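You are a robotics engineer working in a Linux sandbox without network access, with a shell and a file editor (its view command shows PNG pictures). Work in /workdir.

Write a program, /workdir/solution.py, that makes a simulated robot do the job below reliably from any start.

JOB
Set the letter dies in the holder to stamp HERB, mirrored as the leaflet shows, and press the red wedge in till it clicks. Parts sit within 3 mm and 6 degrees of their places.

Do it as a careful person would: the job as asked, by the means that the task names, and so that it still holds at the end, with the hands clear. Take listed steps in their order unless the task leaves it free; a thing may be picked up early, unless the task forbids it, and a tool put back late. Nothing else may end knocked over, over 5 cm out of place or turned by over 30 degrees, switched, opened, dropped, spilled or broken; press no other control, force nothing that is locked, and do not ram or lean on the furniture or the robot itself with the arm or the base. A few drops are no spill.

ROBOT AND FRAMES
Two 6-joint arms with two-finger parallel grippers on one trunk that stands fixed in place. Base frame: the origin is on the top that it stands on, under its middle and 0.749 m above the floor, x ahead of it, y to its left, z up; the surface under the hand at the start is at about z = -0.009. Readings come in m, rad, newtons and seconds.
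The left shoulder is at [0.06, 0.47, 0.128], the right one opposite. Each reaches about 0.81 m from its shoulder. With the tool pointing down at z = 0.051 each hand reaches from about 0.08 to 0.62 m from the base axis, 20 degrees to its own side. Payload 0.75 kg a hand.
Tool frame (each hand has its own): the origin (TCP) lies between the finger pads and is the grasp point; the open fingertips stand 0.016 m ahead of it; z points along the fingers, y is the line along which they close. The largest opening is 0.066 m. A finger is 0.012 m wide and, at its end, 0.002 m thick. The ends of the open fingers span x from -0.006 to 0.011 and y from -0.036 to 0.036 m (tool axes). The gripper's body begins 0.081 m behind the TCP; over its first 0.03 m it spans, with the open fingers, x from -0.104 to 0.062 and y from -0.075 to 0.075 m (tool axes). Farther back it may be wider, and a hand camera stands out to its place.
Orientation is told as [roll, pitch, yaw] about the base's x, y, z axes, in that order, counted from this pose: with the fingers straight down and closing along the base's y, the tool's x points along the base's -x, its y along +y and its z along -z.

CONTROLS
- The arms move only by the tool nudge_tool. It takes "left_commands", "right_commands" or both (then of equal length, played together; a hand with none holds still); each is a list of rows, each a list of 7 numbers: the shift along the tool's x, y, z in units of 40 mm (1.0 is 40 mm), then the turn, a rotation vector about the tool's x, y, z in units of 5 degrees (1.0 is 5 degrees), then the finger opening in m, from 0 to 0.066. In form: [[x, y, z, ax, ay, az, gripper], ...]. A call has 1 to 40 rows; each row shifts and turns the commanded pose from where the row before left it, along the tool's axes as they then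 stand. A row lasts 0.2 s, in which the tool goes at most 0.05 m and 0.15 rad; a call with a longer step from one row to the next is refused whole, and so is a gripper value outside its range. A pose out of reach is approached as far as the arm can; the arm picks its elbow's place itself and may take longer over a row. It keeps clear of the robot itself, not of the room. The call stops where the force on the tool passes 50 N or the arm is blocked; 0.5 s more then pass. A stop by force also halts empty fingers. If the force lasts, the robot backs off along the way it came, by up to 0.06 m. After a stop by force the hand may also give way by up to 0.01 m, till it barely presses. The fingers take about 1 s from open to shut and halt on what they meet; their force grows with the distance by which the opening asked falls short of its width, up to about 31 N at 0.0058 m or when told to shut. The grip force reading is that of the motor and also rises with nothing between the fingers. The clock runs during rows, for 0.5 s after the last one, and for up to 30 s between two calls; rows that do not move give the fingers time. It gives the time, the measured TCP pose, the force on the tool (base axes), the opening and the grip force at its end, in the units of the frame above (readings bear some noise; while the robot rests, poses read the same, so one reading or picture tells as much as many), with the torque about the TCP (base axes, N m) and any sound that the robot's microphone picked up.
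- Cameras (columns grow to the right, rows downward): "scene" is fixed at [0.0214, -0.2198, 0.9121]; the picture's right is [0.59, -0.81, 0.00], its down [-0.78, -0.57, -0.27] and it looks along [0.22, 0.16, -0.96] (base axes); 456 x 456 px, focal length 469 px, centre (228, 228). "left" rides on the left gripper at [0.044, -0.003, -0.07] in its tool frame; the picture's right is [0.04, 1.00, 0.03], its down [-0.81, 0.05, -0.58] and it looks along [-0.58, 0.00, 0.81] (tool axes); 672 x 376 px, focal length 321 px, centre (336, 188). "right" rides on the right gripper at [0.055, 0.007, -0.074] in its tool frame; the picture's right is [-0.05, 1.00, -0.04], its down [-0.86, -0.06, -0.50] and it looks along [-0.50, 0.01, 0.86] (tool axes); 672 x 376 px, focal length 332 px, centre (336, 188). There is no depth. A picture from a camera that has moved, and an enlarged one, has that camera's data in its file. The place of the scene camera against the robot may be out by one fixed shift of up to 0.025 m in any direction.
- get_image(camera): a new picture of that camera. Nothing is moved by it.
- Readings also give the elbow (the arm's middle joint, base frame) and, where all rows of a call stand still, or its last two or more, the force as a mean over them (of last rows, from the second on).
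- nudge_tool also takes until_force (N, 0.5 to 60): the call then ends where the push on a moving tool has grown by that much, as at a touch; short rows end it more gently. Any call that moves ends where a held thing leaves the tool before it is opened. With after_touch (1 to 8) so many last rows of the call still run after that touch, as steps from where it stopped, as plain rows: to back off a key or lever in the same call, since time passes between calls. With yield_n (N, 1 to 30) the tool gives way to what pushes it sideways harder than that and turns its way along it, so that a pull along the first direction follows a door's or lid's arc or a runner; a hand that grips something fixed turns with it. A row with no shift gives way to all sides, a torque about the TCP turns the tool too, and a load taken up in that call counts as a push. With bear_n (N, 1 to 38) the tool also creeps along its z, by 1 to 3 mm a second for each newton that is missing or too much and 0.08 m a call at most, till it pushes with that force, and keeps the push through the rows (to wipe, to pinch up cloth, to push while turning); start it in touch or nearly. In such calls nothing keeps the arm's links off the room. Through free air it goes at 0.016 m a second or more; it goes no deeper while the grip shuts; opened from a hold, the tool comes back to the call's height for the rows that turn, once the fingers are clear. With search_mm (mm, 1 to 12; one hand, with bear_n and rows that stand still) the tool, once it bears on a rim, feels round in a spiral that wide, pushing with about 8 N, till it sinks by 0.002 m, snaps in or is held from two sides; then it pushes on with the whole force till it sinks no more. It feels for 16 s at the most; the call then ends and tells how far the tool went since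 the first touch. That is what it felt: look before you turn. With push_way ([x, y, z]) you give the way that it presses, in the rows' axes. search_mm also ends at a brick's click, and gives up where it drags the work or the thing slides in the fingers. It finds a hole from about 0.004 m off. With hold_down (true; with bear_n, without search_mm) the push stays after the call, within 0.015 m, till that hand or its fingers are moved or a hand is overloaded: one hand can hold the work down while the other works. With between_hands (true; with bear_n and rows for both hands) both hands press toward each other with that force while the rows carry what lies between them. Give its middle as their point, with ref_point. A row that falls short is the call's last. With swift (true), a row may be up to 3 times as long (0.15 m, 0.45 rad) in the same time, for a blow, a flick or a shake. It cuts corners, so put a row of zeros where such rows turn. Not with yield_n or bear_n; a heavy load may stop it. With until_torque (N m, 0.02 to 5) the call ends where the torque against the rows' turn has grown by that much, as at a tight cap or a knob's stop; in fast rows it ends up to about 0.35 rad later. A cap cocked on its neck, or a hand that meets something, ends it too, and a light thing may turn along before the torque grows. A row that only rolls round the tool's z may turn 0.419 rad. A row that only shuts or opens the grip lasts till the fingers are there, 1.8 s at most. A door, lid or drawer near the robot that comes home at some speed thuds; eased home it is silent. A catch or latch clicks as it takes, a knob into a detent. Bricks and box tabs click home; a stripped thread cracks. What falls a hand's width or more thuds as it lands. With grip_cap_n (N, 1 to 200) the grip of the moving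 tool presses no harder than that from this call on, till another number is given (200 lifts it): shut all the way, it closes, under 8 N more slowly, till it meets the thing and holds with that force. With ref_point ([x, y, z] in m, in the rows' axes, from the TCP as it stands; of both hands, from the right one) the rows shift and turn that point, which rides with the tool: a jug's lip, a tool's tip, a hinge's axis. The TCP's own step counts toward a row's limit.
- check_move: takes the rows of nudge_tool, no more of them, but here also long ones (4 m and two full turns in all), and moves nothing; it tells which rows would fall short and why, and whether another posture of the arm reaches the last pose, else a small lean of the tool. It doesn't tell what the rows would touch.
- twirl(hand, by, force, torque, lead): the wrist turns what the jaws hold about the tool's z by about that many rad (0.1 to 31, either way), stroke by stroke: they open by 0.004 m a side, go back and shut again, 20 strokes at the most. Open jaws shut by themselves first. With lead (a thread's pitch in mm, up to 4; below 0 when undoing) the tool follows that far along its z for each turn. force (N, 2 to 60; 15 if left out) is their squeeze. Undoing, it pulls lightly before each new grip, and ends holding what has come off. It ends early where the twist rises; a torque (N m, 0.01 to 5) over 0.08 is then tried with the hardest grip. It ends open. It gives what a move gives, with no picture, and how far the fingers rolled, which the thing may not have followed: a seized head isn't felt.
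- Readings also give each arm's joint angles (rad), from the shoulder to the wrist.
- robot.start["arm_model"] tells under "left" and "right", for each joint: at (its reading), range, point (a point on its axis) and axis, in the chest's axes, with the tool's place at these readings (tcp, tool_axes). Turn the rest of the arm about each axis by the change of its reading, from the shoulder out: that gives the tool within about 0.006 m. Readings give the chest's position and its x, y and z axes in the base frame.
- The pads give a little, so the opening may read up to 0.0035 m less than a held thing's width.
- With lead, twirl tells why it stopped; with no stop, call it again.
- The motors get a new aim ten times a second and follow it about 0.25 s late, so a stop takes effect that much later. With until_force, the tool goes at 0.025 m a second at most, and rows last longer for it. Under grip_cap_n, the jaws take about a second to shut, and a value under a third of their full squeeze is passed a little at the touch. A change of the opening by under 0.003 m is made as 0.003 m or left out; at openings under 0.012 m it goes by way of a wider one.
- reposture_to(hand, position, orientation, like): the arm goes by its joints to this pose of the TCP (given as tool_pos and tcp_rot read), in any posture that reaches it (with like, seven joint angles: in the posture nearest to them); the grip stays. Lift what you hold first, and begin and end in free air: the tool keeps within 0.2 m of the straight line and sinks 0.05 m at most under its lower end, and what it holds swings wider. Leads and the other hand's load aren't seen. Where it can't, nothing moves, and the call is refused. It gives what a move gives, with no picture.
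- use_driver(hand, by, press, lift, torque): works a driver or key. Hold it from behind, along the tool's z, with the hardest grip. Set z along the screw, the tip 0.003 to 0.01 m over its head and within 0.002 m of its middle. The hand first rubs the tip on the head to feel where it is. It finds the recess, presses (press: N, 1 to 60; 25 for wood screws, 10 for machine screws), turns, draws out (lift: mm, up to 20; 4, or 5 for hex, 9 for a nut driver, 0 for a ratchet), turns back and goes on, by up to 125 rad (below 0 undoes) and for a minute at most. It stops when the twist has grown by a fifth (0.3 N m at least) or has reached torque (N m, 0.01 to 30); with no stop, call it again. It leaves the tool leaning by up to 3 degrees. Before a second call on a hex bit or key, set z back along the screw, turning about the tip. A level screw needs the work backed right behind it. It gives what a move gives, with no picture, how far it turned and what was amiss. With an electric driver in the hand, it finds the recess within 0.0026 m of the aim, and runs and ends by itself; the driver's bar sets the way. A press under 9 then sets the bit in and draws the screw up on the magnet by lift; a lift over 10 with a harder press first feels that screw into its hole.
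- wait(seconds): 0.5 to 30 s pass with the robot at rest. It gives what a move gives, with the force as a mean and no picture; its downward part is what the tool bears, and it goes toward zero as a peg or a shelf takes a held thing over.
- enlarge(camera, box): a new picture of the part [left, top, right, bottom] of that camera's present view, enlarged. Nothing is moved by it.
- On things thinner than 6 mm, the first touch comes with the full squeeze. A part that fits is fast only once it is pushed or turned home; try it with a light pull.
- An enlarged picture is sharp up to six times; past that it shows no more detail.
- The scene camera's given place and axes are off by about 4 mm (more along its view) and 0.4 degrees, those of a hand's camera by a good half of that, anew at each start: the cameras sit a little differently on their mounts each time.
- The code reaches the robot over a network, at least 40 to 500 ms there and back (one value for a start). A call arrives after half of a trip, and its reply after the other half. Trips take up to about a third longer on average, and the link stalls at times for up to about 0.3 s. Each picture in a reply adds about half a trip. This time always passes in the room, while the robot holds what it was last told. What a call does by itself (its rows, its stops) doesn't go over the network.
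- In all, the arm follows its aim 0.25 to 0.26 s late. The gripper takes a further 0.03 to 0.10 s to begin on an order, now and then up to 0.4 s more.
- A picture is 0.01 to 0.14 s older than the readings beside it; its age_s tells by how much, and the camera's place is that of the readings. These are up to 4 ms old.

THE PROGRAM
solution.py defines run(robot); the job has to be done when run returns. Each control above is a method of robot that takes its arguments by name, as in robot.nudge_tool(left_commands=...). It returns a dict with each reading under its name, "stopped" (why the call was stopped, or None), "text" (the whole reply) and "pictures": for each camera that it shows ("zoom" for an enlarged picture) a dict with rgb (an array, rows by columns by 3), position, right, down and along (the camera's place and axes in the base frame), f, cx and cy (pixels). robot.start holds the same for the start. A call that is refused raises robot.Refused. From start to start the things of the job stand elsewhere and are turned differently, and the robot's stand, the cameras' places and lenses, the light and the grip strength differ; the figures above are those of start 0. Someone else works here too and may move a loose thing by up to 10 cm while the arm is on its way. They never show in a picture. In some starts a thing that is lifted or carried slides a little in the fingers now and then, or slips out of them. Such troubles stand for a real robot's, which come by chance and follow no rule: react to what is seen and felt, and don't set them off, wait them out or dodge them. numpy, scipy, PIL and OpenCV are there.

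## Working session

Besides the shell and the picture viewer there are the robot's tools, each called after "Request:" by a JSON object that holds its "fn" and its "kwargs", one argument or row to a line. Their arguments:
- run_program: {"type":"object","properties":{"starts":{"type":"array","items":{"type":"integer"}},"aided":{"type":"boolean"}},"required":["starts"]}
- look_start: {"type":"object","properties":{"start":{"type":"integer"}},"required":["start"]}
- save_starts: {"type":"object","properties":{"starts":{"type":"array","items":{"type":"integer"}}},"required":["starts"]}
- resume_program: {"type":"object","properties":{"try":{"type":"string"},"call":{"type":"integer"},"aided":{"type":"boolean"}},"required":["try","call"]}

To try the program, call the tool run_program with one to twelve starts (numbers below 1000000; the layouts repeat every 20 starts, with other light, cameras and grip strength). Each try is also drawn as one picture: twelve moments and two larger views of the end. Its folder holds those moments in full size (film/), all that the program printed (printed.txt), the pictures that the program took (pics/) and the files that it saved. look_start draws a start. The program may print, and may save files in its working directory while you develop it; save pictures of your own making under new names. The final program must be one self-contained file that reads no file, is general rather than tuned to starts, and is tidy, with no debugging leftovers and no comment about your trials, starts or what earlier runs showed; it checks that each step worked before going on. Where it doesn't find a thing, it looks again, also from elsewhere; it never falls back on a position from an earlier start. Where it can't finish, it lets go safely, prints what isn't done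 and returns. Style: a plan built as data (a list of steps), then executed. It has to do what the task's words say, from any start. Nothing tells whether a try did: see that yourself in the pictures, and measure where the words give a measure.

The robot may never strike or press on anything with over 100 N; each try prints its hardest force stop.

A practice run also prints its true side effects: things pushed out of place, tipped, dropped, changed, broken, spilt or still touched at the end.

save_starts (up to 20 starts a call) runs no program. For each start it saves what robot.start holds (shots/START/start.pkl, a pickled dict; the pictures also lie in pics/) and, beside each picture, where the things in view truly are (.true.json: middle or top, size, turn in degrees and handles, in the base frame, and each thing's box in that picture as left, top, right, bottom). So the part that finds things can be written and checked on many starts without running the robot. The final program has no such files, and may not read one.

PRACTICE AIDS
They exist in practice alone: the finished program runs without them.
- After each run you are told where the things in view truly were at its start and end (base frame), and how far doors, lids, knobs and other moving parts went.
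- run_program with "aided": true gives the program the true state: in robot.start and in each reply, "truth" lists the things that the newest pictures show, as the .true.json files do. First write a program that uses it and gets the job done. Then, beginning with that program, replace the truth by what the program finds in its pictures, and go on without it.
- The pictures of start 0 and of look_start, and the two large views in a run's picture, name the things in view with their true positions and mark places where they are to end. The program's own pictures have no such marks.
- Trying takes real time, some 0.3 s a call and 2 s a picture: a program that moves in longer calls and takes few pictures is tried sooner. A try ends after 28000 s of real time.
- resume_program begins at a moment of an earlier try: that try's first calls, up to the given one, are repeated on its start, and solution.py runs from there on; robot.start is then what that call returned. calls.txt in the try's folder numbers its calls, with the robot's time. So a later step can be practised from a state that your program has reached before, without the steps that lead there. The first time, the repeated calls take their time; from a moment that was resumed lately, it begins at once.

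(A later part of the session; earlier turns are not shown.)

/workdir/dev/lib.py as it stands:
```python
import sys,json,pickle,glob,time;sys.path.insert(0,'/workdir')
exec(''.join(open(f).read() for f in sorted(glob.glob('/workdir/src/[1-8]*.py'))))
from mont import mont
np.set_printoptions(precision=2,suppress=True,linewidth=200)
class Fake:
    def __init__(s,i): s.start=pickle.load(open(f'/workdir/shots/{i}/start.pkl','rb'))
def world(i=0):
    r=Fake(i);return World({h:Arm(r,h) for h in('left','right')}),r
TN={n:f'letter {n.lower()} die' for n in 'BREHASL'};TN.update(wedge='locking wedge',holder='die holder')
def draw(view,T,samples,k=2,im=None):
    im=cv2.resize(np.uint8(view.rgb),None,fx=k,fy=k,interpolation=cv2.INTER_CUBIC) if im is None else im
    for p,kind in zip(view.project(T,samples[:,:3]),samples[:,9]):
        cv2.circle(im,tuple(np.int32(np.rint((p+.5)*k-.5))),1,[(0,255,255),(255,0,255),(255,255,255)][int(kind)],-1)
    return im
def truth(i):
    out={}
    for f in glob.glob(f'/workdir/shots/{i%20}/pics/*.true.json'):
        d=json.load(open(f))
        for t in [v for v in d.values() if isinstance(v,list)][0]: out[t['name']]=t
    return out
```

```bash
cd /workdir && cat src/7_body.py dev/wrap.py dev/sum.py dev/ed.py mk.sh; ls dev
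```

```text
# ---------------------------------------------------------------- moving and looking

class Body:
    """Moves the hands by their true poses, and keeps the world up to date by looking."""

    def __init__(self, robot):
        self.robot = robot
        self.arms = {side: Arm(robot, side) for side in ("right", "left")}
        self.world = World(self.arms)
        self.space = Space(self.world)
        self.planner = Planner(self.world, self.space)
        self.parked = set()
        for side in self.arms:
            self.world.calibrate_mount(side, robot.start["pictures"][side])

    def route(self, arm, goal, height, bend):
        """Joint angles along a level way from over the hand to over the goal."""
        def at(tip, R):
            lean = np.cross(Z, arm.shoulder - tip)
            for angle in np.arange(0, 40, 2) * DEG:
                T = frame(tip, rot(angle * lean / norm(lean)) @ R) @ frame(-TIP)
                if arm.ik(T)[2] > arm.LOWEST[2]:
                    break
            return arm.ik(T)

        ends = (self.world.pose(arm.side), goal)
        a, b = (np.maximum(apply(T, TIP), (-1e3, -1e3, height)) for T in ends)
        first, last = at(a, ends[0][:3, :3]), at(b, ends[1][:3, :3])
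        first[5] = np.unwrap([arm.joints[5], first[5]])[1]
        aside = bend * ((240, -120 * arm.sign, 0) - (a + b) * (0.5, 0.5, 0))
        path = []
        for t in np.linspace(0, 1, int(max(norm(b - a) / 28, abs(last - first).max() / 0.2)) + 3):
            between = first + t * (last - first)
            tip = a + t * (b - a) + math.sin(math.pi * t) * aside
            path.append([*at(tip, arm.fk(between)[:3, :3])[:5], between[5]])

    def travel(self, arm, goal):
        """Go up, across and down to a pose in free air."""
        if self.world.joints_for(arm, goal)[2] < arm.LOWEST[2] - 0.1:
            raise Trouble(f"the {arm.side} arm doesn't reach")
        routes = []
        for height, bend in itertools.product((85, 150), (0, 0.5, 1)):
            path = self.route(arm, goal, self.world.table() + height, bend)
            gaps = self.space.clearance(np.array([arm.fk(q) for q in path]), arm.opening,
                                        self.world.children(arm.side))
            routes.append((gaps.min(), path - self.world.offsets(arm.side)))
            if gaps.min() > min(20, gaps[0] - 2, gaps[-1] - 2):
                break
        self.parked.discard(arm)
        path = max(routes, key=lambda route: route[0])[1]
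        arm.glide([arm.joints, *path, self.world.joints_for(arm, goal)])

    def go(self, arm, goal):
        """Travel, with the other arm out of the way."""
        self.park(*(other for other in self.arms.values() if other is not arm))
        self.travel(arm, goal)

    def park(self, *arms):
        for arm in arms:
            if arm not in self.parked:
                self.travel(arm, frame((280, -470 * arm.sign, 220), DOWN))
                self.parked.add(arm)

    def move(self, arm, goal, point=TIP, leeway=(0.004, 0.002, 0.008), free=True):
        """A short and slow move that is most exact at a point of the tool. Gives its miss."""
        arm.creep(arm.spare(self.world.joints_for(arm, goal), point, leeway), free)
        return apply(self.world.pose(arm.side), point) - apply(goal, point)

    def settle(self, arm, goal, tolerance, point=TIP):
        """Move until the point is within the tolerance sideways, and near its height."""
        miss = self.move(arm, goal, point)
        for _ in range(8):
            if norm(miss[:2]) < tolerance and abs(miss[2]) < 1 + tolerance:
                break
            miss = self.move(arm, goal, point, (0.007, 0.0025, 0.014))
        if norm(miss) > 3 + tolerance:
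            raise Trouble(f"the {arm.side} hand is held up")

    def picture(self, camera):
        return self.world.view(camera, self.robot.get_image(camera=camera)["pictures"][camera])

    def close_up(self, view, point, radius):
        """An enlarged picture of what a view shows around a point."""
        eye = inv(self.world.camera(view))
        share = np.clip(radius * view.f / apply(eye, point)[2] / view.size[1], 1 / 12, 0.5)
        middle = np.clip(view.project(eye, point), share * view.size, (1 - share) * view.size)
        box = np.rint([*(middle - share * view.size), *(middle + share * view.size)]).tolist()
        reply = self.robot.enlarge(camera=view.camera, box=box)
        return self.world.view(view.camera, reply["pictures"]["zoom"])

    def vantages(self, arm, point, distance, headings, elevations):
        """Tool poses from which the hand's camera looks at a point, each with its cost."""
        tilt = math.acos(arm.mount[2, 2]) - 8 * DEG
        poses = np.array([frame(point, rot(heading * Z) @ rot((tilt + up) * Y - math.pi / 2 * Y) @ DOWN)
                          @ frame(-arm.mount[:3, 3] - distance * rot(-tilt * Y) @ Z)
                          for heading in headings for up in elevations])
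        costs = self.planner.strain(arm, poses) + 3 * self.space.over_clutter(poses)
        costs[self.space.clearance(poses, 66) < 25] = math.inf
        return [(costs[i], arm, poses[i]) for i in np.argsort(costs) if costs[i] < math.inf]

    def view_from(self, arm, pose):
        if not self.world.children(arm.side):
            arm.opening = 66
        self.go(arm, pose)
        return self.picture(arm.side)

    def scan(self, view, faces):
        """Identify the patches in a view that no known thing accounts for."""
        world, found = self.world, []
        centre = world.ground(view, view.centre, 0)
        for kind, pixel in view.blobs(view.f / norm(centre - world.camera(view)[:3, 3])):
            spot = world.ground(view, pixel, 20 if kind == LETTER else 14)
            if 0 < spot[0] < 600 and abs(spot[1]) < 480 and self.space.distance(spot[None]) > 6:
                if kind == RED:
                    options = [("holder", Z)] + [("wedge", up) for up in (X, Y, Z)]
                else:
                    options = [(name, up) for name in LETTERS for up in faces
                               if up[2] > 0 or name in PARTS and name not in world.things]
                if any(name not in world.things for name, _ in options):
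                    zoom = self.close_up(view, spot, 110 if kind == RED else 60)
                    found.append((*world.identify(zoom, spot, options), zoom))
        camera = world.camera(view)
        for quality, thing, zoom in sorted(found, key=lambda result: -result[0]):
            pixel = view.project(inv(camera), apply(thing.base, (world.table() + 14) * Z))
            spot = world.ground(view, pixel, 14)
            if quality > SURE and thing.name not in world.things and self.space.distance(spot[None]) > 0:
                world.discover(zoom, thing._replace(base=frame(spot * (1, 1, 0), thing.base[:3, :3])))

    def overviews(self):
        """Views of the whole table: the scene camera's first, then the hands' from above."""
        self.park(*self.arms.values())
        yield self.picture("scene")
        for x, y in ((260, 150), (330, 20), (160, 40), (220, 300)):
            for arm in self.arms.values():
                poses = self.vantages(arm, (x, -y * arm.sign, self.world.table()), 340,
                                      np.arange(0, 360, 30) * DEG, np.array([60, 70, 80]) * DEG)
                if poses:
                    yield self.view_from(*poses[0][1:])

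    def find(self, names):
        """Look for things, upright at first, until all are found."""
        for faces in ([Z], AXES):
            for view in self.overviews() if set(names) - set(self.world.things) else ():
                self.follow(view, self.world.children("table"))
                self.scan(view, faces)
                if set(names) <= set(self.world.things):
                    return
        if set(names) - set(self.world.things):
            raise Trouble("not found: " + ", ".join(n for n in names if n not in self.world.things))

    def follow(self, view, keys):
        for key in sorted(keys, key=lambda key: key != "holder"):
            self.world.observe(view, key)

    def require(self, view, key, least=GOOD):
        """Measure a thing that isn't held; forget it if it has gone."""
        if not self.world.track(view, key, spread(5, 0.5, 0.2, 5), least):
            self.world.forget(key)
            raise Trouble(f"{key} is not where it should be")



# ---- dev wrapper
import pickle,traceback,time,inspect as _insp
np.set_printoptions(precision=1,suppress=True,linewidth=200,floatmode='fixed')
_TN={n:f'letter {n.lower()} die' for n in 'BREHASL'};_TN.update(wedge='locking wedge',holder='die holder')
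_LOG=open('log.txt','w');_print=print
def print(*a): _print(*a,file=_LOG,flush=True)
_L=dict(calls=[],moves=[],fits=[]);_S=dict(n=0,truth={},job=None)
class _Proxy:
    def __init__(s,r): s.r=r;s.start=r.start;s.Refused=r.Refused;_L['start']=r.start
    def __getattr__(s,k):
        def f(**kw):
            _S['n']+=1;o=getattr(s.r,k)(**kw);_L['calls'].append((k,kw,o))
            _S['truth']={t['name']:t for t in o.get('truth') or []}
            if k=='nudge_tool':
                extra=[l for l in o['text'].split('\n') if not l.startswith(('left','right','time_s','chest'))]
                if extra: print('   TEXT',_S['n'],extra)
            return o
        return f
def _who(): return [f.function for f in _insp.stack(0) if f.function not in('follow','move','go') and (f.function in vars(Job) or f.function in vars(Body) or f.function in('grip','feel','bear'))][:2]
def _six(T): return untwist(T)/[1,1,1,DEG,DEG,DEG]
def _rel(w,n):
    T=inv(_S['job'].planner.seat(n))@w.pose(n)
    return min((_six(T@t) for t in symmetries(n)),key=lambda v:norm(v[3:]))
def _true(w,key):
    t=_S['truth'].get(_TN[key]);h=_S['truth'].get('die holder')
    return f" TRUE mid{rot(-h['yaw']*DEG*Z)@(np.array(t['centre'])-h['centre'])*1000-np.array([SEATS[key],0,FLOOR-13.5+SHAPES[key].size[2]/2])*w.scale()} {(t['yaw']-h['yaw']+180)%360-180} {t['tilt']}" if t and h else ''
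_send=Arm.send
def send(s,poses,**k):
    q0=s.joints
    try: return _send(s,poses,**k)
    finally:
        w=_S['job'].world;held=w.children(s.side);who=_who()
        _L['moves'].append((_S['n'],s.side,who,q0,[s.ik(T) for T in poses],s.joints,s.reply[s.side+'_ft_force']))
        print(_S['n'],s.side[0],'<'.join(who),len(poses),'F',np.array(s.reply[s.side+'_ft_force']),'w%.1f'%s.width,k or '',(held[0],) if held else '',_rel(w,held[0]) if held and 'holder' in w.things else apply(w.pose(s.side),TIP),_true(w,held[0]) if held else _true(w,'wedge') if 'press' in who else '')
Arm.send=send
_obs=World.observe
def observe(w,view,key,*a,**k):
    if w is not _S['job'].world: return _obs(w,view,key,*a,**k)
    T0=w.in_camera(view,key);f=_obs(w,view,key,*a,**k)
    if f is not NO_FIT:
        T=w.in_camera(view,key);_L['fits'].append((_S['n'],key,f.quality,T0@twist(f.change),w.visible(view,key,T0@twist(f.change))))
        t=_S['truth'].get(_TN[key]);h=_S['truth'].get('die holder');ex=''
        if key in PARTS and w.things[key].parent!='table' and 'holder' in w.things:
            ex=f'rel{_rel(w,key)}'
            ex+=_true(w,key)
        print('  ',_S['n'],'fit',view.camera[0],key,'%.2f'%f.quality,_six(twist(f.change)),ex)
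    return f
World.observe=observe
def _trace(cls,name,show=lambda r:''):
    o=getattr(cls,name)
    def f(s,*a,**k):
        if cls is not World and cls is not Planner: print('>>',name,[x for x in a if isinstance(x,(str,list)) and name!='scan'])
        try: r=o(s,*a,**k)
        except Trouble as e: print('!! TROUBLE in',name,e);raise
        if show(r): print('  =',name,show(r))
        return r
    setattr(cls,name,f)
for _n in('survey','insert','pick','set_down','set_in','press','inspect','orient_wedge','recover'): _trace(Job,_n)
_trace(Body,'scan')
_trace(World,'identify',lambda r:f'{r[1].name} {r[0]:.2f} {r[1].base[:2,3]} up{r[1].rest[2,:3]}')
_trace(Planner,'choose_grasp',lambda g:f'{g.arm.side} y{g.pose[:3,1]} z{g.pose[:3,2]}')
_trace(Planner,'choose_target',lambda r:f'{"seat" if r[1] is None else "table"} {r[0][:3,3]} up{r[0][2,:3]}')
_init=Job.__init__
def init(s,r): _S['job']=s;_init(s,r)
Job.__init__=init
_run=run
def run(robot):
    t=time.process_time()
    try: _run(_Proxy(robot))
    except Exception: print(traceback.format_exc())
    w=_S['job'].world
    print('cpu',round(time.process_time()-t),'scale %.3f'%w.scale(),[w[h,'joints']/DEG for h in w.arms])
    pickle.dump(_L,open('data.pkl','wb'))
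import sys,glob,re,pickle,numpy as np
exec(open('/workdir/dev/lib.py').read())
np.set_printoptions(precision=1,floatmode='fixed')
for d in sorted(glob.glob(f'/workdir/runs/{sys.argv[1]}_*'),key=lambda d:int(d.split('start')[1])):
    try: t=open(d+'/log.txt').read()
    except FileNotFoundError: print(d,'no log');continue
    feels=[(re.match(r".*?'(\w+)'",b).group(1)[0],b.split('>> ')[0].count('feel<')) for b in t.split('>> set_in')[1:]]
    print(d.split('/')[-1],'picks',t.count('>> pick'),'feels',' '.join(f'{a}{b}' for a,b in feels),'bears',len(re.findall('bear<press',t))-1,re.findall(r'heard: ([\w ,]+)',t),re.findall(r'cpu \d+ scale [\d.]+',t))
    for l in t.split('\n'):
        if l.startswith(('Trouble','Not done','Traceback')) or 'Error' in l: print('    ',l[:200])
def sub(p,*pairs):
    import glob
    p=glob.glob(f'/workdir/src/{p}_*')[0] if len(str(p))==1 else p
    s=open(p).read()
    for a,b in zip(pairs[::2],pairs[1::2]):
        if isinstance(a,tuple):
            i=s.index(a[0]);j=s.index(a[1],i) if a[1] else len(s);s=s[:i]+b+s[j:]
        else:
            assert s.count(a)==1,(s.count(a),a);s=s.replace(a,b)
    open(p,'w').write(s)
cd /workdir; if [ "$1" = final ]; then cat src/[1-9]*.py > solution.py; else cat src/[1-9]*.py dev/wrap.py $1 > solution.py; fi; python -c "import ast;ast.parse(open('/workdir/solution.py').read())"; wc -l solution.py
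a1.py
a2.py
a3.py
a4.py
a5.py
a6.py
a_fit.py
a_j.py
a_moves.py
a_rd.py
a_sag.py
a_tau.py
die_views2.pkl
ed.py
g_die.py
g_die2.py
g_finger.py
g_holder.py
g_holder2.py
g_wedge.py
geo.py
holder_views2.pkl
k1.py
k2.py
kin.py
lib.py
p1.py
p2.py
show.py
sum.py
t_blob.py
t_ekf.py
t_id.py
t_mount.py
t_survey.py
t_w.py
wrap.py
x_collect.py
x_noise.py
```

Request:
{"fn": "run_program", "kwargs": {
  "starts": [1,4,7,9,10,11,13,14],
  "aided": true
}}

```text
start 1: the program ran to its end; ended at 381 s after 221 calls; force stops 0; side effects: none; picture: runs/015_start1/film.png
truly, at the start (base frame, m): letter b die middle [0.282, 0.154, 0.006], turned -93.0 degrees; letter r die middle [0.459, -0.047, 0.006], turned 162.0 degrees; letter e die middle [0.379, -0.171, 0.006], turned -81.0 degrees; letter h die middle [0.168, 0.001, 0.006], turned -169.0 degrees; locking wedge middle [0.414, 0.084, -0.001], turned -132.0 degrees; letter a die middle [0.339, 0.191, 0.007], turned -56.0 degrees; letter s die middle [0.373, 0.256, 0.006], turned 117.0 degrees; die holder middle [0.332, -0.02, 0.005], turned -105.0 degrees; letter l die middle [0.311, -0.249, 0.006], turned -108.0 degrees; herb soap bar middle [0.454, 0.298, 0.01], turned -106.0 degrees; leaflet middle [0.639, -0.077, 0.128], turned -90.0 degrees
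truly, at the end (base frame, m): letter b die middle [0.341, 0.013, 0.021], turned -105.0 degrees; letter r die middle [0.337, -0.004, 0.021], turned -105.0 degrees; letter e die middle [0.332, -0.02, 0.021], turned -105.0 degrees; letter h die middle [0.328, -0.038, 0.021], turned -105.0 degrees; locking wedge middle [0.323, -0.055, 0.019], turned -105.0 degrees; letter l die middle [0.311, -0.249, 0.006], turned -108.0 degrees; letter s die middle [0.373, 0.256, 0.006], turned 117.0 degrees; herb soap bar middle [0.454, 0.298, 0.01], turned -106.0 degrees; letter a die middle [0.339, 0.191, 0.007], turned -56.0 degrees

start 4: the program ran to its end; ended at 540 s after 301 calls; force stops 0; side effects: none; picture: runs/015_start4/film.png
truly, at the start (base frame, m): letter b die middle [0.375, -0.024, 0.004], turned 1.0 degrees; letter r die middle [0.269, -0.216, 0.004], turned -92.0 degrees; letter e die middle [0.365, 0.086, 0.004], turned -9.0 degrees; letter h die middle [0.287, 0.133, 0.004], turned 82.0 degrees; locking wedge middle [0.138, -0.091, -0.003], turned -53.0 degrees; letter s die middle [0.379, 0.156, 0.006], turned 49.0 degrees; letter a die middle [0.299, 0.216, 0.004], turned -71.0 degrees; letter l die middle [0.208, -0.311, 0.003], turned -140.0 degrees; die holder middle [0.268, -0.103, 0.004], turned -51.0 degrees; leaflet middle [0.537, -0.04, 0.128], turned -98.0 degrees; herb soap bar middle [0.482, 0.312, 0.008], turned -82.0 degrees
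truly, at the end (base frame, m): letter b die middle [0.246, -0.075, 0.02], turned -49.0 degrees; letter r die middle [0.258, -0.088, 0.02], turned -49.0 degrees; letter e die middle [0.269, -0.101, 0.02], turned -49.0 degrees; letter h die middle [0.281, -0.114, 0.02], turned 131.0 degrees; locking wedge middle [0.293, -0.128, 0.018], turned -49.0 degrees; letter l die middle [0.208, -0.311, 0.003], turned -140.0 degrees; letter a die middle [0.299, 0.216, 0.004], turned -71.0 degrees; letter s die middle [0.379, 0.156, 0.006], turned 49.0 degrees; die holder middle [0.269, -0.1, 0.004], turned -49.0 degrees

start 7: the program ran to its end; ended at 417 s after 233 calls; force stops 0; side effects: none; picture: runs/015_start7/film.png
truly, at the start (base frame, m): letter b die middle [0.087, -0.072, 0.011], turned -94.0 degrees; letter r die middle [0.205, -0.06, 0.011], turned 146.0 degrees; letter e die middle [0.466, 0.024, 0.011], turned -105.0 degrees; letter h die middle [0.187, 0.088, 0.011], turned 71.0 degrees; locking wedge middle [0.307, 0.037, 0.004], turned -177.0 degrees; die holder middle [0.359, -0.082, 0.011], turned -83.0 degrees; letter a die middle [0.254, 0.163, 0.01], turned -140.0 degrees; letter s die middle [0.418, 0.193, 0.011], turned 107.0 degrees; letter l die middle [0.37, -0.27, 0.011], turned -79.0 degrees; leaflet middle [0.623, -0.11, 0.133], turned -81.0 degrees; herb soap bar middle [0.471, 0.332, 0.015], turned -122.0 degrees
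truly, at the end (base frame, m): letter b die middle [0.356, -0.046, 0.026], turned -82.0 degrees; letter r die middle [0.359, -0.063, 0.026], turned -82.0 degrees; letter e die middle [0.361, -0.081, 0.026], turned -82.0 degrees; letter h die middle [0.364, -0.098, 0.026], turned 98.0 degrees; locking wedge middle [0.366, -0.117, 0.025], turned -82.0 degrees; herb soap bar middle [0.471, 0.332, 0.015], turned -122.0 degrees; letter l die middle [0.37, -0.27, 0.011], turned -79.0 degrees; letter s die middle [0.418, 0.193, 0.011], turned 107.0 degrees; letter a die middle [0.254, 0.163, 0.01], turned -140.0 degrees

start 9: the program ran to its end; ended at 498 s after 253 calls; force stops 0; side effects: none; picture: runs/015_start9/film.png
truly, at the start (base frame, m): letter b die middle [0.167, -0.007, 0.01], turned -101.0 degrees; letter r die middle [0.339, 0.123, 0.01], turned -144.0 degrees; letter e die middle [0.268, 0.143, 0.01], turned -131.0 degrees; letter h die middle [0.408, -0.07, 0.01], turned -97.0 degrees; locking wedge middle [0.313, -0.112, 0.003], turned 135.0 degrees; letter s die middle [0.37, 0.183, 0.01], turned 121.0 degrees; die holder middle [0.283, -0.008, 0.009], turned -86.0 degrees; herb soap bar middle [0.469, 0.304, 0.014], turned -109.0 degrees; letter l die middle [0.297, -0.256, 0.01], turned -85.0 degrees; letter a die middle [0.223, 0.249, 0.008], turned -109.0 degrees; leaflet middle [0.621, 0.01, 0.137], turned -86.0 degrees
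truly, at the end (base frame, m): letter b die middle [0.281, 0.028, 0.026], turned -86.0 degrees; letter r die middle [0.282, 0.01, 0.026], turned -87.0 degrees; letter e die middle [0.254, 0.124, 0.004], turned 50.0 degrees; letter h die middle [0.408, -0.07, 0.01], turned -97.0 degrees; locking wedge middle [0.313, -0.112, 0.003], turned 135.0 degrees; letter l die middle [0.297, -0.256, 0.01], turned -85.0 degrees; letter a die middle [0.223, 0.249, 0.008], turned -109.0 degrees; herb soap bar middle [0.469, 0.304, 0.014], turned -109.0 degrees; letter s die middle [0.37, 0.183, 0.01], turned 121.0 degrees

start 10: the program ran to its end; ended at 486 s after 225 calls; force stops 0; side effects: none; picture: runs/015_start10/film.png
truly, at the start (base frame, m): letter b die middle [0.318, 0.019, 0.004], turned -172.0 degrees; letter r die middle [0.353, -0.127, 0.004], turned -52.0 degrees; letter e die middle [0.122, -0.036, 0.004], turned -15.0 degrees; letter h die middle [0.219, -0.197, 0.004], turned -99.0 degrees; locking wedge middle [0.309, -0.244, -0.003], turned -32.0 degrees; die holder middle [0.262, -0.084, 0.003], turned -111.0 degrees; letter a die middle [0.229, 0.185, 0.003], turned -90.0 degrees; letter l die middle [0.164, -0.314, 0.005], turned -101.0 degrees; letter s die middle [0.29, 0.21, 0.003], turned 121.0 degrees; leaflet middle [0.562, -0.024, 0.117], turned -88.0 degrees; herb soap bar middle [0.407, 0.23, 0.007], turned -92.0 degrees
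truly, at the end (base frame, m): letter b die middle [0.304, 0.017, -0.002], turned 39.0 degrees; letter r die middle [0.353, -0.127, 0.004], turned -52.0 degrees; letter e die middle [0.122, -0.036, 0.004], turned -15.0 degrees; letter h die middle [0.219, -0.197, 0.004], turned -99.0 degrees; locking wedge middle [0.309, -0.244, -0.003], turned -32.0 degrees; letter s die middle [0.29, 0.21, 0.003], turned 121.0 degrees; herb soap bar middle [0.407, 0.23, 0.007], turned -92.0 degrees; letter a die middle [0.229, 0.185, 0.003], turned -90.0 degrees; die holder middle [0.262, -0.084, 0.003], turned -111.0 degrees

start 11: the program ran to its end; ended at 455 s after 222 calls; force stops 0; side effects: none; picture: runs/015_start11/film.png
truly, at the start (base frame, m): letter b die middle [0.138, 0.155, 0.007], turned -179.0 degrees; letter r die middle [0.283, -0.342, 0.007], turned 78.0 degrees; letter e die middle [0.198, -0.115, 0.007], turned -102.0 degrees; letter h die middle [0.103, 0.05, 0.007], turned -124.0 degrees; locking wedge middle [0.191, -0.002, 0.0], turned 17.0 degrees; die holder middle [0.281, -0.026, 0.006], turned -102.0 degrees; leaflet middle [0.482, -0.124, 0.13], turned -89.0 degrees; letter s die middle [0.272, 0.253, 0.008], turned 83.0 degrees; letter l die middle [0.317, -0.226, 0.008], turned -61.0 degrees; letter a die middle [0.168, 0.236, 0.007], turned -124.0 degrees; herb soap bar middle [0.439, 0.322, 0.011], turned -25.0 degrees
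truly, at the end (base frame, m): letter b die middle [0.288, 0.008, 0.022], turned -102.0 degrees; letter r die middle [0.284, -0.009, 0.022], turned -102.0 degrees; letter e die middle [0.281, -0.026, 0.022], turned -102.0 degrees; letter h die middle [0.277, -0.043, 0.022], turned -102.0 degrees; locking wedge middle [0.273, -0.06, 0.02], turned 78.0 degrees; letter s die middle [0.272, 0.253, 0.008], turned 83.0 degrees; letter l die middle [0.317, -0.226, 0.008], turned -61.0 degrees; letter a die middle [0.168, 0.236, 0.007], turned -124.0 degrees; leaflet middle [0.482, -0.124, 0.13], turned -89.0 degrees

start 13: the program ran to its end; ended at 539 s after 300 calls; force stops 0; side effects: none; picture: runs/015_start13/film.png
truly, at the start (base frame, m): letter b die middle [0.1, 0.106, 0.005], turned -166.0 degrees; letter r die middle [0.333, 0.082, 0.005], turned -70.0 degrees; letter e die middle [0.427, -0.082, 0.005], turned -95.0 degrees; letter h die middle [0.369, -0.184, 0.005], turned -92.0 degrees; locking wedge middle [0.128, -0.13, -0.002], turned 135.0 degrees; letter a die middle [0.289, 0.128, 0.006], turned -96.0 degrees; letter s die middle [0.388, 0.172, 0.005], turned 116.0 degrees; die holder middle [0.317, -0.067, 0.005], turned -127.0 degrees; letter l die middle [0.254, -0.293, 0.005], turned -82.0 degrees; herb soap bar middle [0.465, 0.297, 0.009], turned -67.0 degrees; leaflet middle [0.638, -0.112, 0.116], turned -98.0 degrees
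truly, at the end (base frame, m): letter b die middle [0.33, -0.033, 0.019], turned -121.0 degrees; letter r die middle [0.322, -0.048, 0.019], turned -121.0 degrees; letter e die middle [0.313, -0.063, 0.019], turned -121.0 degrees; letter h die middle [0.369, -0.161, 0.001], turned 88.0 degrees; locking wedge middle [0.128, -0.13, -0.002], turned 135.0 degrees; letter l die middle [0.254, -0.293, 0.005], turned -82.0 degrees; herb soap bar middle [0.465, 0.297, 0.009], turned -67.0 degrees; letter s die middle [0.388, 0.172, 0.005], turned 116.0 degrees; letter a die middle [0.289, 0.128, 0.006], turned -96.0 degrees

start 14: the program ran to its end; ended at 474 s after 247 calls; force stops 0; side effects: none; picture: runs/015_start14/film.png
truly, at the start (base frame, m): letter b die middle [0.091, -0.062, 0.01], turned 1.0 degrees; letter r die middle [0.304, -0.213, 0.01], turned -147.0 degrees; letter e die middle [0.143, 0.157, 0.01], turned 112.0 degrees; letter h die middle [0.17, 0.038, 0.01], turned 172.0 degrees; locking wedge middle [0.358, -0.285, 0.004], turned 44.0 degrees; leaflet middle [0.525, -0.065, 0.137], turned -95.0 degrees; die holder middle [0.279, -0.074, 0.01], turned -58.0 degrees; letter s die middle [0.276, 0.216, 0.011], turned 143.0 degrees; letter a die middle [0.167, 0.228, 0.012], turned -76.0 degrees; letter l die middle [0.198, -0.191, 0.011], turned -142.0 degrees; herb soap bar middle [0.469, 0.31, 0.014], turned -106.0 degrees
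truly, at the end (base frame, m): letter b die middle [0.262, -0.046, 0.025], turned -58.0 degrees; letter r die middle [0.271, -0.06, 0.025], turned -58.0 degrees; letter e die middle [0.279, -0.075, 0.025], turned -58.0 degrees; letter h die middle [0.288, -0.089, 0.025], turned 122.0 degrees; locking wedge middle [0.298, -0.104, 0.023], turned 122.0 degrees; herb soap bar middle [0.469, 0.31, 0.014], turned -106.0 degrees; letter s die middle [0.276, 0.216, 0.011], turned 143.0 degrees; letter a die middle [0.167, 0.228, 0.012], turned -76.0 degrees; letter l die middle [0.198, -0.191, 0.011], turned -142.0 degrees
```

```bash
cd /workdir && python dev/sum.py 015; grep -v "^   [0-9]* fit.*\(holder\| [ASL] \)" runs/015_start10/log.txt | cut -c1-190 | head -120
```

```text
015_start1 picks 7 feels B6 R7 E6 H6 w6 bears 3 ['snap'] ['cpu 31 scale 0.981']
     Trouble: E is not where it should be
015_start4 picks 10 feels B6 R6 E7 H8 w6 bears 6 ['snap'] ['cpu 46 scale 0.993']
     Trouble: the left arm stopped: stopped in row 19 (left hand): the held thing left the tool; the commanded pose is now the measured one
015_start7 picks 7 feels B6 R8 E6 H6 w6 bears 5 ['snap'] ['cpu 31 scale 0.994']
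     Trouble: the left arm stopped: stopped in row 8 (left hand): the held thing left the tool; the commanded pose is now the measured one
015_start9 picks 6 feels B6 R6 bears -1 [] ['cpu 51 scale 1.034']
     Trouble: the left arm stopped: stopped in row 9 (left hand): the held thing left the tool; the commanded pose is now the measured one
     Trouble: E is not where it should be
     Trouble: E is not where it should be
     Trouble: E is not where it should be
     Not done: insert E
     Not done: insert H
     Not done: insert wedge
     Not done: press wedge
     Not done: inspect 
015_start10 picks 4 feels  bears -1 [] ['cpu 53 scale 0.947']
     Trouble: the right arm stopped: stopped in row 8 (right hand): the held thing left the tool; the commanded pose is now the measured one
     Trouble: B is not where it should be
     Trouble: B is not where it should be
     Trouble: B is not where it should be
     Not done: insert B
     Not done: insert R
     Not done: insert E
     Not done: insert H
     Not done: insert wedge
     Not done: press wedge
     Not done: inspect 
015_start11 picks 7 feels B6 R6 E6 H6 w6 bears 5 ['snap'] ['cpu 32 scale 0.972']
015_start13 picks 7 feels B40 B6 R6 E6 bears -1 [] ['cpu 39 scale 0.937']
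     Trouble: B doesn't enter the holder
     Trouble: the right arm stopped: stopped in row 8 (right hand): the held thing left the tool; the commanded pose is now the measured one
     Trouble: H is not where it should be
     Trouble: H is not where it should be
     Not done: insert H
     Not done: insert wedge
     Not done: press wedge
     Not done: inspect 
015_start14 picks 8 feels B6 R6 E6 H6 w6 bears 6 ['snap'] ['cpu 39 scale 0.947']
>> survey []
1 r travel<park 10 F [4.1 1.4 2.5] w66.0   [ 277.3 -468.8  208.1] 
2 l travel<park 23 F [ 3.4 -1.4  1.0] w66.0   [275.5 471.4 208.8] 
>> scan []
  = identify holder 0.88 [ 234.7 -110.8] up[0.0 0.0 1.0]
  = identify S 0.88 [273.8 215.5] up[0.0 0.0 1.0]
  = identify A 0.90 [214.7 191.7] up[0.0 0.0 1.0]
  = identify B 0.89 [304.2  30.1] up[0.0 0.0 1.0]
  = identify L -0.08 [231.7 -27.0] up[0.0 0.0 1.0]
  = identify R 0.92 [ 338.5 -112.6] up[0.0 0.0 1.0]
  = identify E 0.93 [112.3 -25.6] up[0.0 0.0 1.0]
  = identify H 0.89 [ 209.6 -182.5] up[0.0 0.0 1.0]
  = identify R -0.20 [  70.0 -265.4] up[0.0 0.0 1.0]
  = identify L -0.33 [ 219.8 -425.3] up[0.0 0.0 1.0]
   14 fit s E 0.93 [  9.8  44.0 -51.0  -0.5   0.3   5.3] 
   14 fit s R 0.92 [ 0.8 -1.1  5.5 -0.1 -0.3 -1.9] 
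   14 fit s H 0.90 [ 3.9 -3.3 -3.3  0.2  0.2  1.5] 
   14 fit s B 0.89 [-0.0  0.6  3.8 -0.1  0.1 -1.2] 
15 r travel<view_from 18 F [ 0.0 -1.4 -1.8] w66.0   [ 205.5 -261.7  194.1] 
   16 fit r R 0.78 [-0.5  1.4 -2.4  0.1  0.6  0.7] 
   16 fit r H 0.83 [ 1.0 -0.5 -2.1 -0.5 -0.3 -0.5] 
   16 fit r B 0.73 [ 0.4 -0.3 -0.5  0.1  0.3 -0.4] 
>> scan []
  = identify wedge 0.90 [ 312.4 -240.1] up[1.0 0.0 0.0]
  = identify E 0.14 [ 306.0 -241.2] up[0.0 0.0 1.0]
  = identify L 0.89 [128.1 -42.9] up[0.0 0.0 1.0]
   19 fit r wedge 0.90 [ 1.9 -1.9  0.9 -3.0 -0.6 -0.1] 
20 r travel<view_from 10 F [-2.1 -4.0 -1.9] w66.0   [ 232.0 -145.6  121.1] 
   21 fit r E 0.85 [-0.3  0.6 -0.1  0.2 -0.1  0.1] 
   21 fit r R 0.54 [-0.1  0.3 -0.1  0.0  0.1 -0.4] 
   21 fit r B 0.78 [-0.4 -0.2  0.1 -0.0  0.1  0.1] 
22 r travel<view_from 24 F [ 1.5  4.1 -0.5] w66.0   [225.5 -65.9  77.0] 
   23 fit r R 0.80 [ 0.3  0.3  0.6  0.3 -0.2 -0.1] 
   23 fit r B 0.85 [ 0.4  0.0  0.4 -0.1  0.1  0.7] 
   23 fit r wedge 0.78 [-0.6 -0.2 -0.9 -0.5  0.1 -0.0] 
24 r travel<park 22 F [ 0.8  1.6 -2.4] w66.0   [ 274.7 -469.3  203.7] 
25 l travel<view_from 26 F [-2.0 16.1 -4.0] w66.0   [173.4 -76.6 122.5] 
   26 fit l R 0.86 [-0.0 -0.0 -0.1  0.1  0.0 -0.1] 
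   26 fit l H 0.91 [ 0.0  0.3  0.6  0.2 -0.1  0.0] 
   26 fit l B 0.90 [ 0.0 -0.2  0.2  0.0  0.1  0.3] 
27 l travel<view_from 18 F [ 1.5 -6.3  1.3] w66.0   [241.8 -30.0  74.9] 
   28 fit l R 0.90 [-0.4  0.5  0.1  0.1  0.1  0.3] 
   28 fit l H 0.71 [ 0.0  0.2  0.1 -0.0 -0.0 -0.1] 
   28 fit l B 0.91 [-0.2 -0.4  0.0 -0.1 -0.2 -0.5] 
   28 fit l wedge 0.86 [-0.4 -0.1 -0.3  0.6  0.0 -0.0] 
>> insert ['B']
>> pick ['B']
  = choose_grasp right y[-0.0 -1.0 -0.0] z[ 0.0  0.0 -1.0]
29 l travel<park 24 F [ 1.8 -2.3 -1.8] w66.0   [274.2 471.1 206.1] 
30 r travel<pick 24 F [2.2 2.8 2.4] w39.0   [318.2  17.8  53.2] 
   32 fit r B 0.91 [-0.7 -2.1  0.4 -0.2  0.0  0.2] 
33 r settle<pick 7 F [-0.5  0.6  2.8] w39.0   [321.1  19.7  27.0] 
   34 fit r B 0.87 [-0.0 -0.2  0.1 -0.1  0.1 -0.1] 
35 r settle<pick 6 F [0.7 1.3 3.3] w39.0   [321.5  19.6   7.5] 
36 r settle<pick 4 F [ 1.9  3.9 -1.0] w39.0   [322.5  19.6   7.4] 
37 r settle<pick 3 F [5.2 9.4 0.2] w39.0   [322.0  19.5   7.4] 
38 r grip<pick 4 F [4.9 9.7 0.7] w26.1   [321.8  18.7   7.3] 
   TEXT 39 ['stopped in row 8 (right hand): the held thing left the tool; the commanded pose is now the measured one']
39 r pick<insert 8 F [-0.8 -3.5  0.5] w19.5  ('B',) [-81.7  15.9   8.0  -0.0  -0.5 -61.0]  TRUE mid[-77.1   3.0 -19.7] 150.0 90
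!! TROUBLE in pick the right arm stopped: stopped in row 8 (right hand): the held thing left the tool; the commanded pose is now the measured one
!! TROUBLE in insert the right arm stopped: stopped in row 8 (right hand): the held thing left the tool; the commanded pose is now the measured one
Trouble: the right arm stopped: stopped in row 8 (right hand): the held thing left the tool; the commanded pose is now the measured one
>> recover []
40 r grip<recover 4 F [-1.2 -2.2 -0.6] w19.5  ('B',) [-81.7  15.8   8.0  -0.0  -0.5 -61.0]  TRUE mid[-77.1   3.0 -19.7] 150.0 90
41 r bear<let_go 7 F [-1.0 -0.7 -4.2] w19.5   [321.0  16.9  35.9] 
42 r grip<let_go 4 F [-3.7 -5.7  0.0] w32.7   [320.7  15.8  36.2] 
43 r travel<park 25 F [-4.3  1.2 -4.4] w32.7   [ 271.0 -472.6  206.1] 
>> insert ['B']
   44 fit s E 0.73 [ 0.2  0.2 -0.2  0.0  0.0 -0.2] 
   44 fit s R 0.56 [-0.2  0.3 -0.5  0.0 -0.0 -0.1] 
   44 fit s H 0.35 [ 0.2 -0.1 -0.2  0.0 -0.0 -0.1] 
   44 fit s wedge -0.47 [-0.1 -0.1  0.1  0.2  0.0 -0.0] 
>> scan []
  = identify L -0.41 [151.6 366.7] up[0.0 0.0 1.0]
  = identify L -0.21 [302.4   9.3] up[0.0 0.0 1.0]
  = identify L -0.07 [ 102.7 -214.6] up[0.0 0.0 1.0]
  = identify L -0.13 [ 213.2 -427.9] up[0.0 0.0 1.0]
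49 r travel<view_from 15 F [ 0.9 -0.4 -0.8] w65.7   [ 206.2 -261.5  197.6] 
   50 fit r R 0.77 [-0.3  0.4 -0.2  0.1  0.0  0.3] 
   50 fit r H 0.83 [ 0.3  0.1 -0.4 -0.1 -0.0 -0.1] 
   50 fit r wedge 0.87 [ 0.2 -0.1  0.2 -0.7 -0.1 -0.0] 
>> scan []
  = identify L 0.15 [ 310.5 -242.5] up[0.0 0.0 1.0]
  = identify H -0.21 [305.6   8.3] up[0.0 0.0 1.0]
53 r travel<park 17 F [ 0.2  0.9 -3.6] w65.7   [ 273.1 -472.0  204.6] 
54 l travel<view_from 14 F [ 0.4 -1.2 -0.7] w66.0   [200.6 261.7 199.7] 
   55 fit l R 0.61 [-0.3  0.8  0.6  0.1 -0.1 -0.1] 
   55 fit l H 0.78 [0.1 0.2 0.3 0.0 0.0 0.0] 
   55 fit l wedge 0.78 [-0.4 -0.9 -0.7  0.1 -0.0  0.0] 
>> scan []
  = identify B 0.06 [305.6  23.9] up[0.0 0.0 1.0]
57 l travel<park 17 F [ 1.1 -0.8 -2.5] w66.0   [273.4 472.0 202.9] 
58 r travel<view_from 19 F [-4.7 -7.3 -4.4] w65.7   [ 277.1 -133.1  201.0] 
   59 fit r R 0.76 [-0.1  0.2 -0.2  0.0 -0.0 -0.4] 
>> scan []
  = identify A -0.26 [305.6  12.4] up[0.0 0.0 1.0]
61 r travel<park 18 F [2.8 1.1 1.7] w65.7   [ 274.1 -472.1  207.3] 
62 l travel<view_from 19 F [-3.3  5.3 -3.6] w66.0   [270.1 130.1 200.1] 
   63 fit l E 0.86 [ 0.1  0.0  0.4  0.0 -0.1  0.2] 
   63 fit l R 0.80 [ 0.0  0.4  0.1 -0.0 -0.0  0.0] 
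   63 fit l wedge 0.84 [-0.6 -0.6 -0.2  0.3 -0.0  0.0] 
>> scan []
  = identify L 0.18 [304.3  27.5] up[0.0 0.0 1.0]
  = identify B 0.06 [ 313.0 -219.0] up[0.0 0.0 1.0]
66 l travel<park 18 F [1.7 1.2 0.2] w66.0   [275.5 471.4 205.2] 
67 r travel<view_from 24 F [-2.8 -7.0 -3.4] w65.7   [ 167.7 -162.6  199.8] 
   68 fit r E 0.79 [ 0.2 -0.2 -0.3  0.0 -0.1  0.3] 
   68 fit r R 0.81 [ 0.3 -0.3 -0.1  0.0  0.0 -0.2] 
>> scan []
  = identify A -0.33 [261.9 -95.7] up[0.0 0.0 1.0]
  = identify L -0.09 [457.6 -69.0] up[0.0 0.0 1.0]
  = identify L -0.23 [301.5  10.8] up[0.0 0.0 1.0]
  = identify E -0.25 [156.6 366.5] up[0.0 0.0 1.0]
73 r travel<park 24 F [ 1.8 -0.5 -1.3] w65.7   [ 273.6 -472.4  205.4] 
74 l travel<view_from 24 F [-1.6  6.2 -3.2] w66.0   [163.5 164.0 199.7] 
   75 fit l E 0.86 [-0.3  0.0  0.2 -0.0 -0.1  0.2] 
   75 fit l R 0.76 [-0.0  0.3  0.4  0.0 -0.0  0.1] 
   75 fit l H 0.77 [ 0.2 -0.1  0.2  0.0 -0.0  0.2] 
   75 fit l wedge 0.79 [-0.4 -0.5 -0.6 -0.0 -0.0  0.0] 
>> scan []
```

```bash
cd /workdir && for s in 4 7 9 13; do echo == $s; grep -B7 -A3 "TEXT.*held thing left" runs/015_start$s/log.txt | cut -c1-190; done; grep -n "identify B\|fit . B\|Trouble\|choose_" runs/015_start10/log.txt | tail -40 | cut -c1-170
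```

```text
== 4
198 l settle<pick 5 F [-0.4  5.8  2.4] w33.0   [206.5  33.1  -2.3] 
199 l settle<pick 4 F [ 0.0 -2.7 -5.8] w33.0   [204.3  32.1  -1.0] 
200 l grip<pick 4 F [ 0.8 -0.1 -1.0] w19.0   [204.4  32.1  -0.1] 
201 l pick<insert 7 F [ 0.2 -0.5 -6.1] w19.0  ('wedge',) [-166.4   42.2   17.7   15.9  -89.1   16.3]  TRUE mid[-177.5   34.5    6.4] 123.0 90
   202 fit l wedge 0.84 [-0.3 -0.4 -0.1  0.1  1.0  0.2] rel[-166.2   41.9   17.4   15.6  -88.2   16.5] TRUE mid[-177.5   34.5    6.4] 122.0 90
  = choose_target table [150.0   0.0  -9.2] up[0.0 0.0 1.0]
>> set_down []
   TEXT 203 ['stopped in row 19 (left hand): the held thing left the tool; the commanded pose is now the measured one']
203 l travel<set_down 30 F [ 1.3 -1.4 -0.9] w12.7  ('wedge',) [-181.7    5.6   56.9   11.5  -34.0   75.6]  TRUE mid[-115.3  -84.2  -20.6] 91.0 90
!! TROUBLE in set_down the left arm stopped: stopped in row 19 (left hand): the held thing left the tool; the commanded pose is now the measured one
!! TROUBLE in insert the left arm stopped: stopped in row 19 (left hand): the held thing left the tool; the commanded pose is now the measured one
== 7
   91 fit l E 0.93 [-1.1  0.9  0.4  0.2  0.1  0.4] 
92 l settle<pick 9 F [-4.9  5.2  1.7] w29.2   [459.8  26.7  36.8] 
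93 l settle<pick 3 F [-2.8  3.0  2.4] w29.2   [460.8  26.2  34.9] 
   94 fit l E 0.90 [-0.5 -0.3 -0.2 -0.6 -0.0  0.2] 
95 l settle<pick 6 F [-9.9 11.4  0.9] w29.2   [464.4  27.5  14.0] 
96 l settle<pick 4 F [-0.9 -0.3 -0.7] w29.2   [465.4  25.6  14.3] 
97 l grip<pick 4 F [ 1.4 -2.7 -0.5] w15.5   [465.4  25.7  14.2] 
   TEXT 98 ['stopped in row 8 (left hand): the held thing left the tool; the commanded pose is now the measured one']
98 l pick<insert 8 F [ 2.5 -4.4  1.6] w7.9  ('E',) [-92.4 117.9   8.1  -0.4   0.1 -21.5]  TRUE mid[-94.3 114.2 -15.4] -23.0 0
!! TROUBLE in pick the left arm stopped: stopped in row 8 (left hand): the held thing left the tool; the commanded pose is now the measured one
!! TROUBLE in insert the left arm stopped: stopped in row 8 (left hand): the held thing left the tool; the commanded pose is now the measured one
== 9
  = choose_grasp left y[0.0 1.0 0.0] z[ 0.0  0.0 -1.0]
82 l travel<pick 17 F [ 0.1 -1.1  3.0] w41.6   [272.4 138.0  58.5] 
   84 fit l E 0.96 [-0.7 -0.8 -0.8 -0.1  0.4 -0.2] 
85 l settle<pick 7 F [ 1.2 -0.4  2.5] w41.6   [272.8 138.8  30.4] 
   86 fit l E 0.93 [-0.3 -0.0  0.1  0.0 -0.0  0.0] 
87 l settle<pick 5 F [ 0.9 -0.4  3.2] w41.6   [273.6 138.0  13.5] 
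88 l grip<pick 4 F [-1.3  2.7  3.7] w28.7   [273.8 138.3  13.4] 
   TEXT 89 ['stopped in row 9 (left hand): the held thing left the tool; the commanded pose is now the measured one']
89 l pick<insert 9 F [-2.2  1.5 -0.8] w21.8  ('E',) [-152.3   -4.6   12.5    0.1    0.1  -44.6]  TRUE mid[-135.3  -19.7  -21.0] 136.0 90
!! TROUBLE in pick the left arm stopped: stopped in row 9 (left hand): the held thing left the tool; the commanded pose is now the measured one
!! TROUBLE in insert the left arm stopped: stopped in row 9 (left hand): the held thing left the tool; the commanded pose is now the measured one
== 13
193 r travel<pick 10 F [0.7 0.2 3.4] w38.7   [ 374.8 -183.4   50.4] 
   195 fit r H 0.92 [-0.1  2.7 -0.1  0.3  0.4 -0.1] 
196 r settle<pick 7 F [1.7 0.7 3.0] w38.7   [ 374.8 -182.9   23.5] 
   197 fit r H 0.93 [-0.1  0.1 -0.1  0.0  0.1 -0.0] 
198 r settle<pick 5 F [0.8 0.6 1.9] w38.7   [ 375.2 -182.4    7.6] 
199 r settle<pick 4 F [-0.6 -0.7 -0.5] w38.7   [ 375.1 -182.0    7.5] 
200 r grip<pick 4 F [-2.2 -1.9  0.3] w25.9   [ 374.7 -181.9    7.7] 
   TEXT 201 ['stopped in row 8 (right hand): the held thing left the tool; the commanded pose is now the measured one']
201 r pick<insert 8 F [3.2 3.5 0.7] w19.1  ('H',) [ 53.6 109.8  11.7   0.1   0.3  29.5]  TRUE mid[ 39.0  98.6 -18.6] -151.0 90
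!! TROUBLE in pick the right arm stopped: stopped in row 8 (right hand): the held thing left the tool; the commanded pose is now the measured one
!! TROUBLE in insert the right arm stopped: stopped in row 8 (right hand): the held thing left the tool; the commanded pose is now the measured one
66:   32 fit r B 0.91 [-0.7 -2.1  0.4 -0.2  0.0  0.2] 
68:   34 fit r B 0.87 [-0.0 -0.2  0.1 -0.1  0.1 -0.1] 
77:Trouble: the right arm stopped: stopped in row 8 (right hand): the held thing left the tool; the commanded pose is now the measured one
114:  = identify B 0.06 [305.6  23.9] up[0.0 0.0 1.0]
129:  = identify B 0.06 [ 313.0 -219.0] up[0.0 0.0 1.0]
183:  = identify B 0.27 [151.8 368.1] up[1.0 0.0 0.0]
184:  = identify B 0.81 [308.3  19.5] up[1.0 0.0 0.0]
185:  = identify B 0.29 [  71.4 -265.6] up[0.0 1.0 0.0]
186:  = identify B 0.35 [ 216.4 -424.7] up[1.0 0.0 0.0]
187:  = identify B 0.41 [ 181.5 -424.0] up[-0.0  0.0 -1.0]
188:  = identify B 0.38 [ 179.6 -424.4] up[-0.0  0.0 -1.0]
189:   95 fit s B 0.81 [ 1.0  0.2 -0.8 -0.1 -0.1 -0.0] 
191:  = choose_grasp left y[0.0 1.0 0.0] z[-0.7  0.0 -0.7]
193:   99 fit l B -0.16 [1.8 0.1 0.1 0.4 0.2 0.1] 
196:Trouble: B is not where it should be
238:  = identify B 0.03 [304.0  23.7] up[0.0 0.0 1.0]
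263:  = identify B -0.16 [457.9 -73.5] up[0.0 0.0 1.0]
264:  = identify B -0.15 [303.6  13.2] up[0.0 0.0 1.0]
306:  = identify B 0.25 [150.8 368.5] up[1.0 0.0 0.0]
307:  = identify B 0.80 [307.7  19.8] up[1.0 0.0 0.0]
308:  = identify B 0.32 [ 106.5 -231.0] up[1.0 0.0 0.0]
309:  = identify B 0.30 [  76.0 -263.1] up[0.0 1.0 0.0]
310:  = identify B 0.34 [ 212.4 -417.5] up[-0.0  0.0 -1.0]
311:   158 fit s B 0.80 [ 0.8  0.3 -0.7 -0.1 -0.1 -0.0] 
313:  = choose_grasp left y[0.0 1.0 0.0] z[-0.7  0.0 -0.7]
315:   162 fit l B -0.14 [1.7 0.1 0.2 0.3 0.2 0.1] 
318:Trouble: B is not where it should be
334:  = identify B -0.38 [145.9 382.3] up[0.0 0.0 1.0]
364:  = identify B -0.23 [459.6   6.7] up[0.0 0.0 1.0]
384:  = identify B -0.34 [159.5 372.5] up[0.0 0.0 1.0]
424:  = identify B 0.25 [150.3 367.4] up[-1.0  0.0  0.0]
425:  = identify B 0.81 [307.4  19.6] up[1.0 0.0 0.0]
426:  = identify B 0.28 [ 109.3 -230.1] up[-1.0  0.0  0.0]
427:  = identify B 0.42 [ 272.3 -432.2] up[-0.0  0.0 -1.0]
428:  = identify B 0.32 [  76.6 -265.9] up[ 0.0 -1.0  0.0]
429:  = identify B 0.47 [ 235.8 -431.3] up[-0.0  0.0 -1.0]
430:   217 fit s B 0.81 [ 0.8  0.3 -0.6 -0.0 -0.1  0.0] 
432:  = choose_grasp left y[0.0 1.0 0.0] z[-0.7  0.0 -0.7]
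434:   221 fit l B -0.17 [1.5 0.4 0.8 0.3 0.2 0.1] 
437:Trouble: B is not where it should be
```

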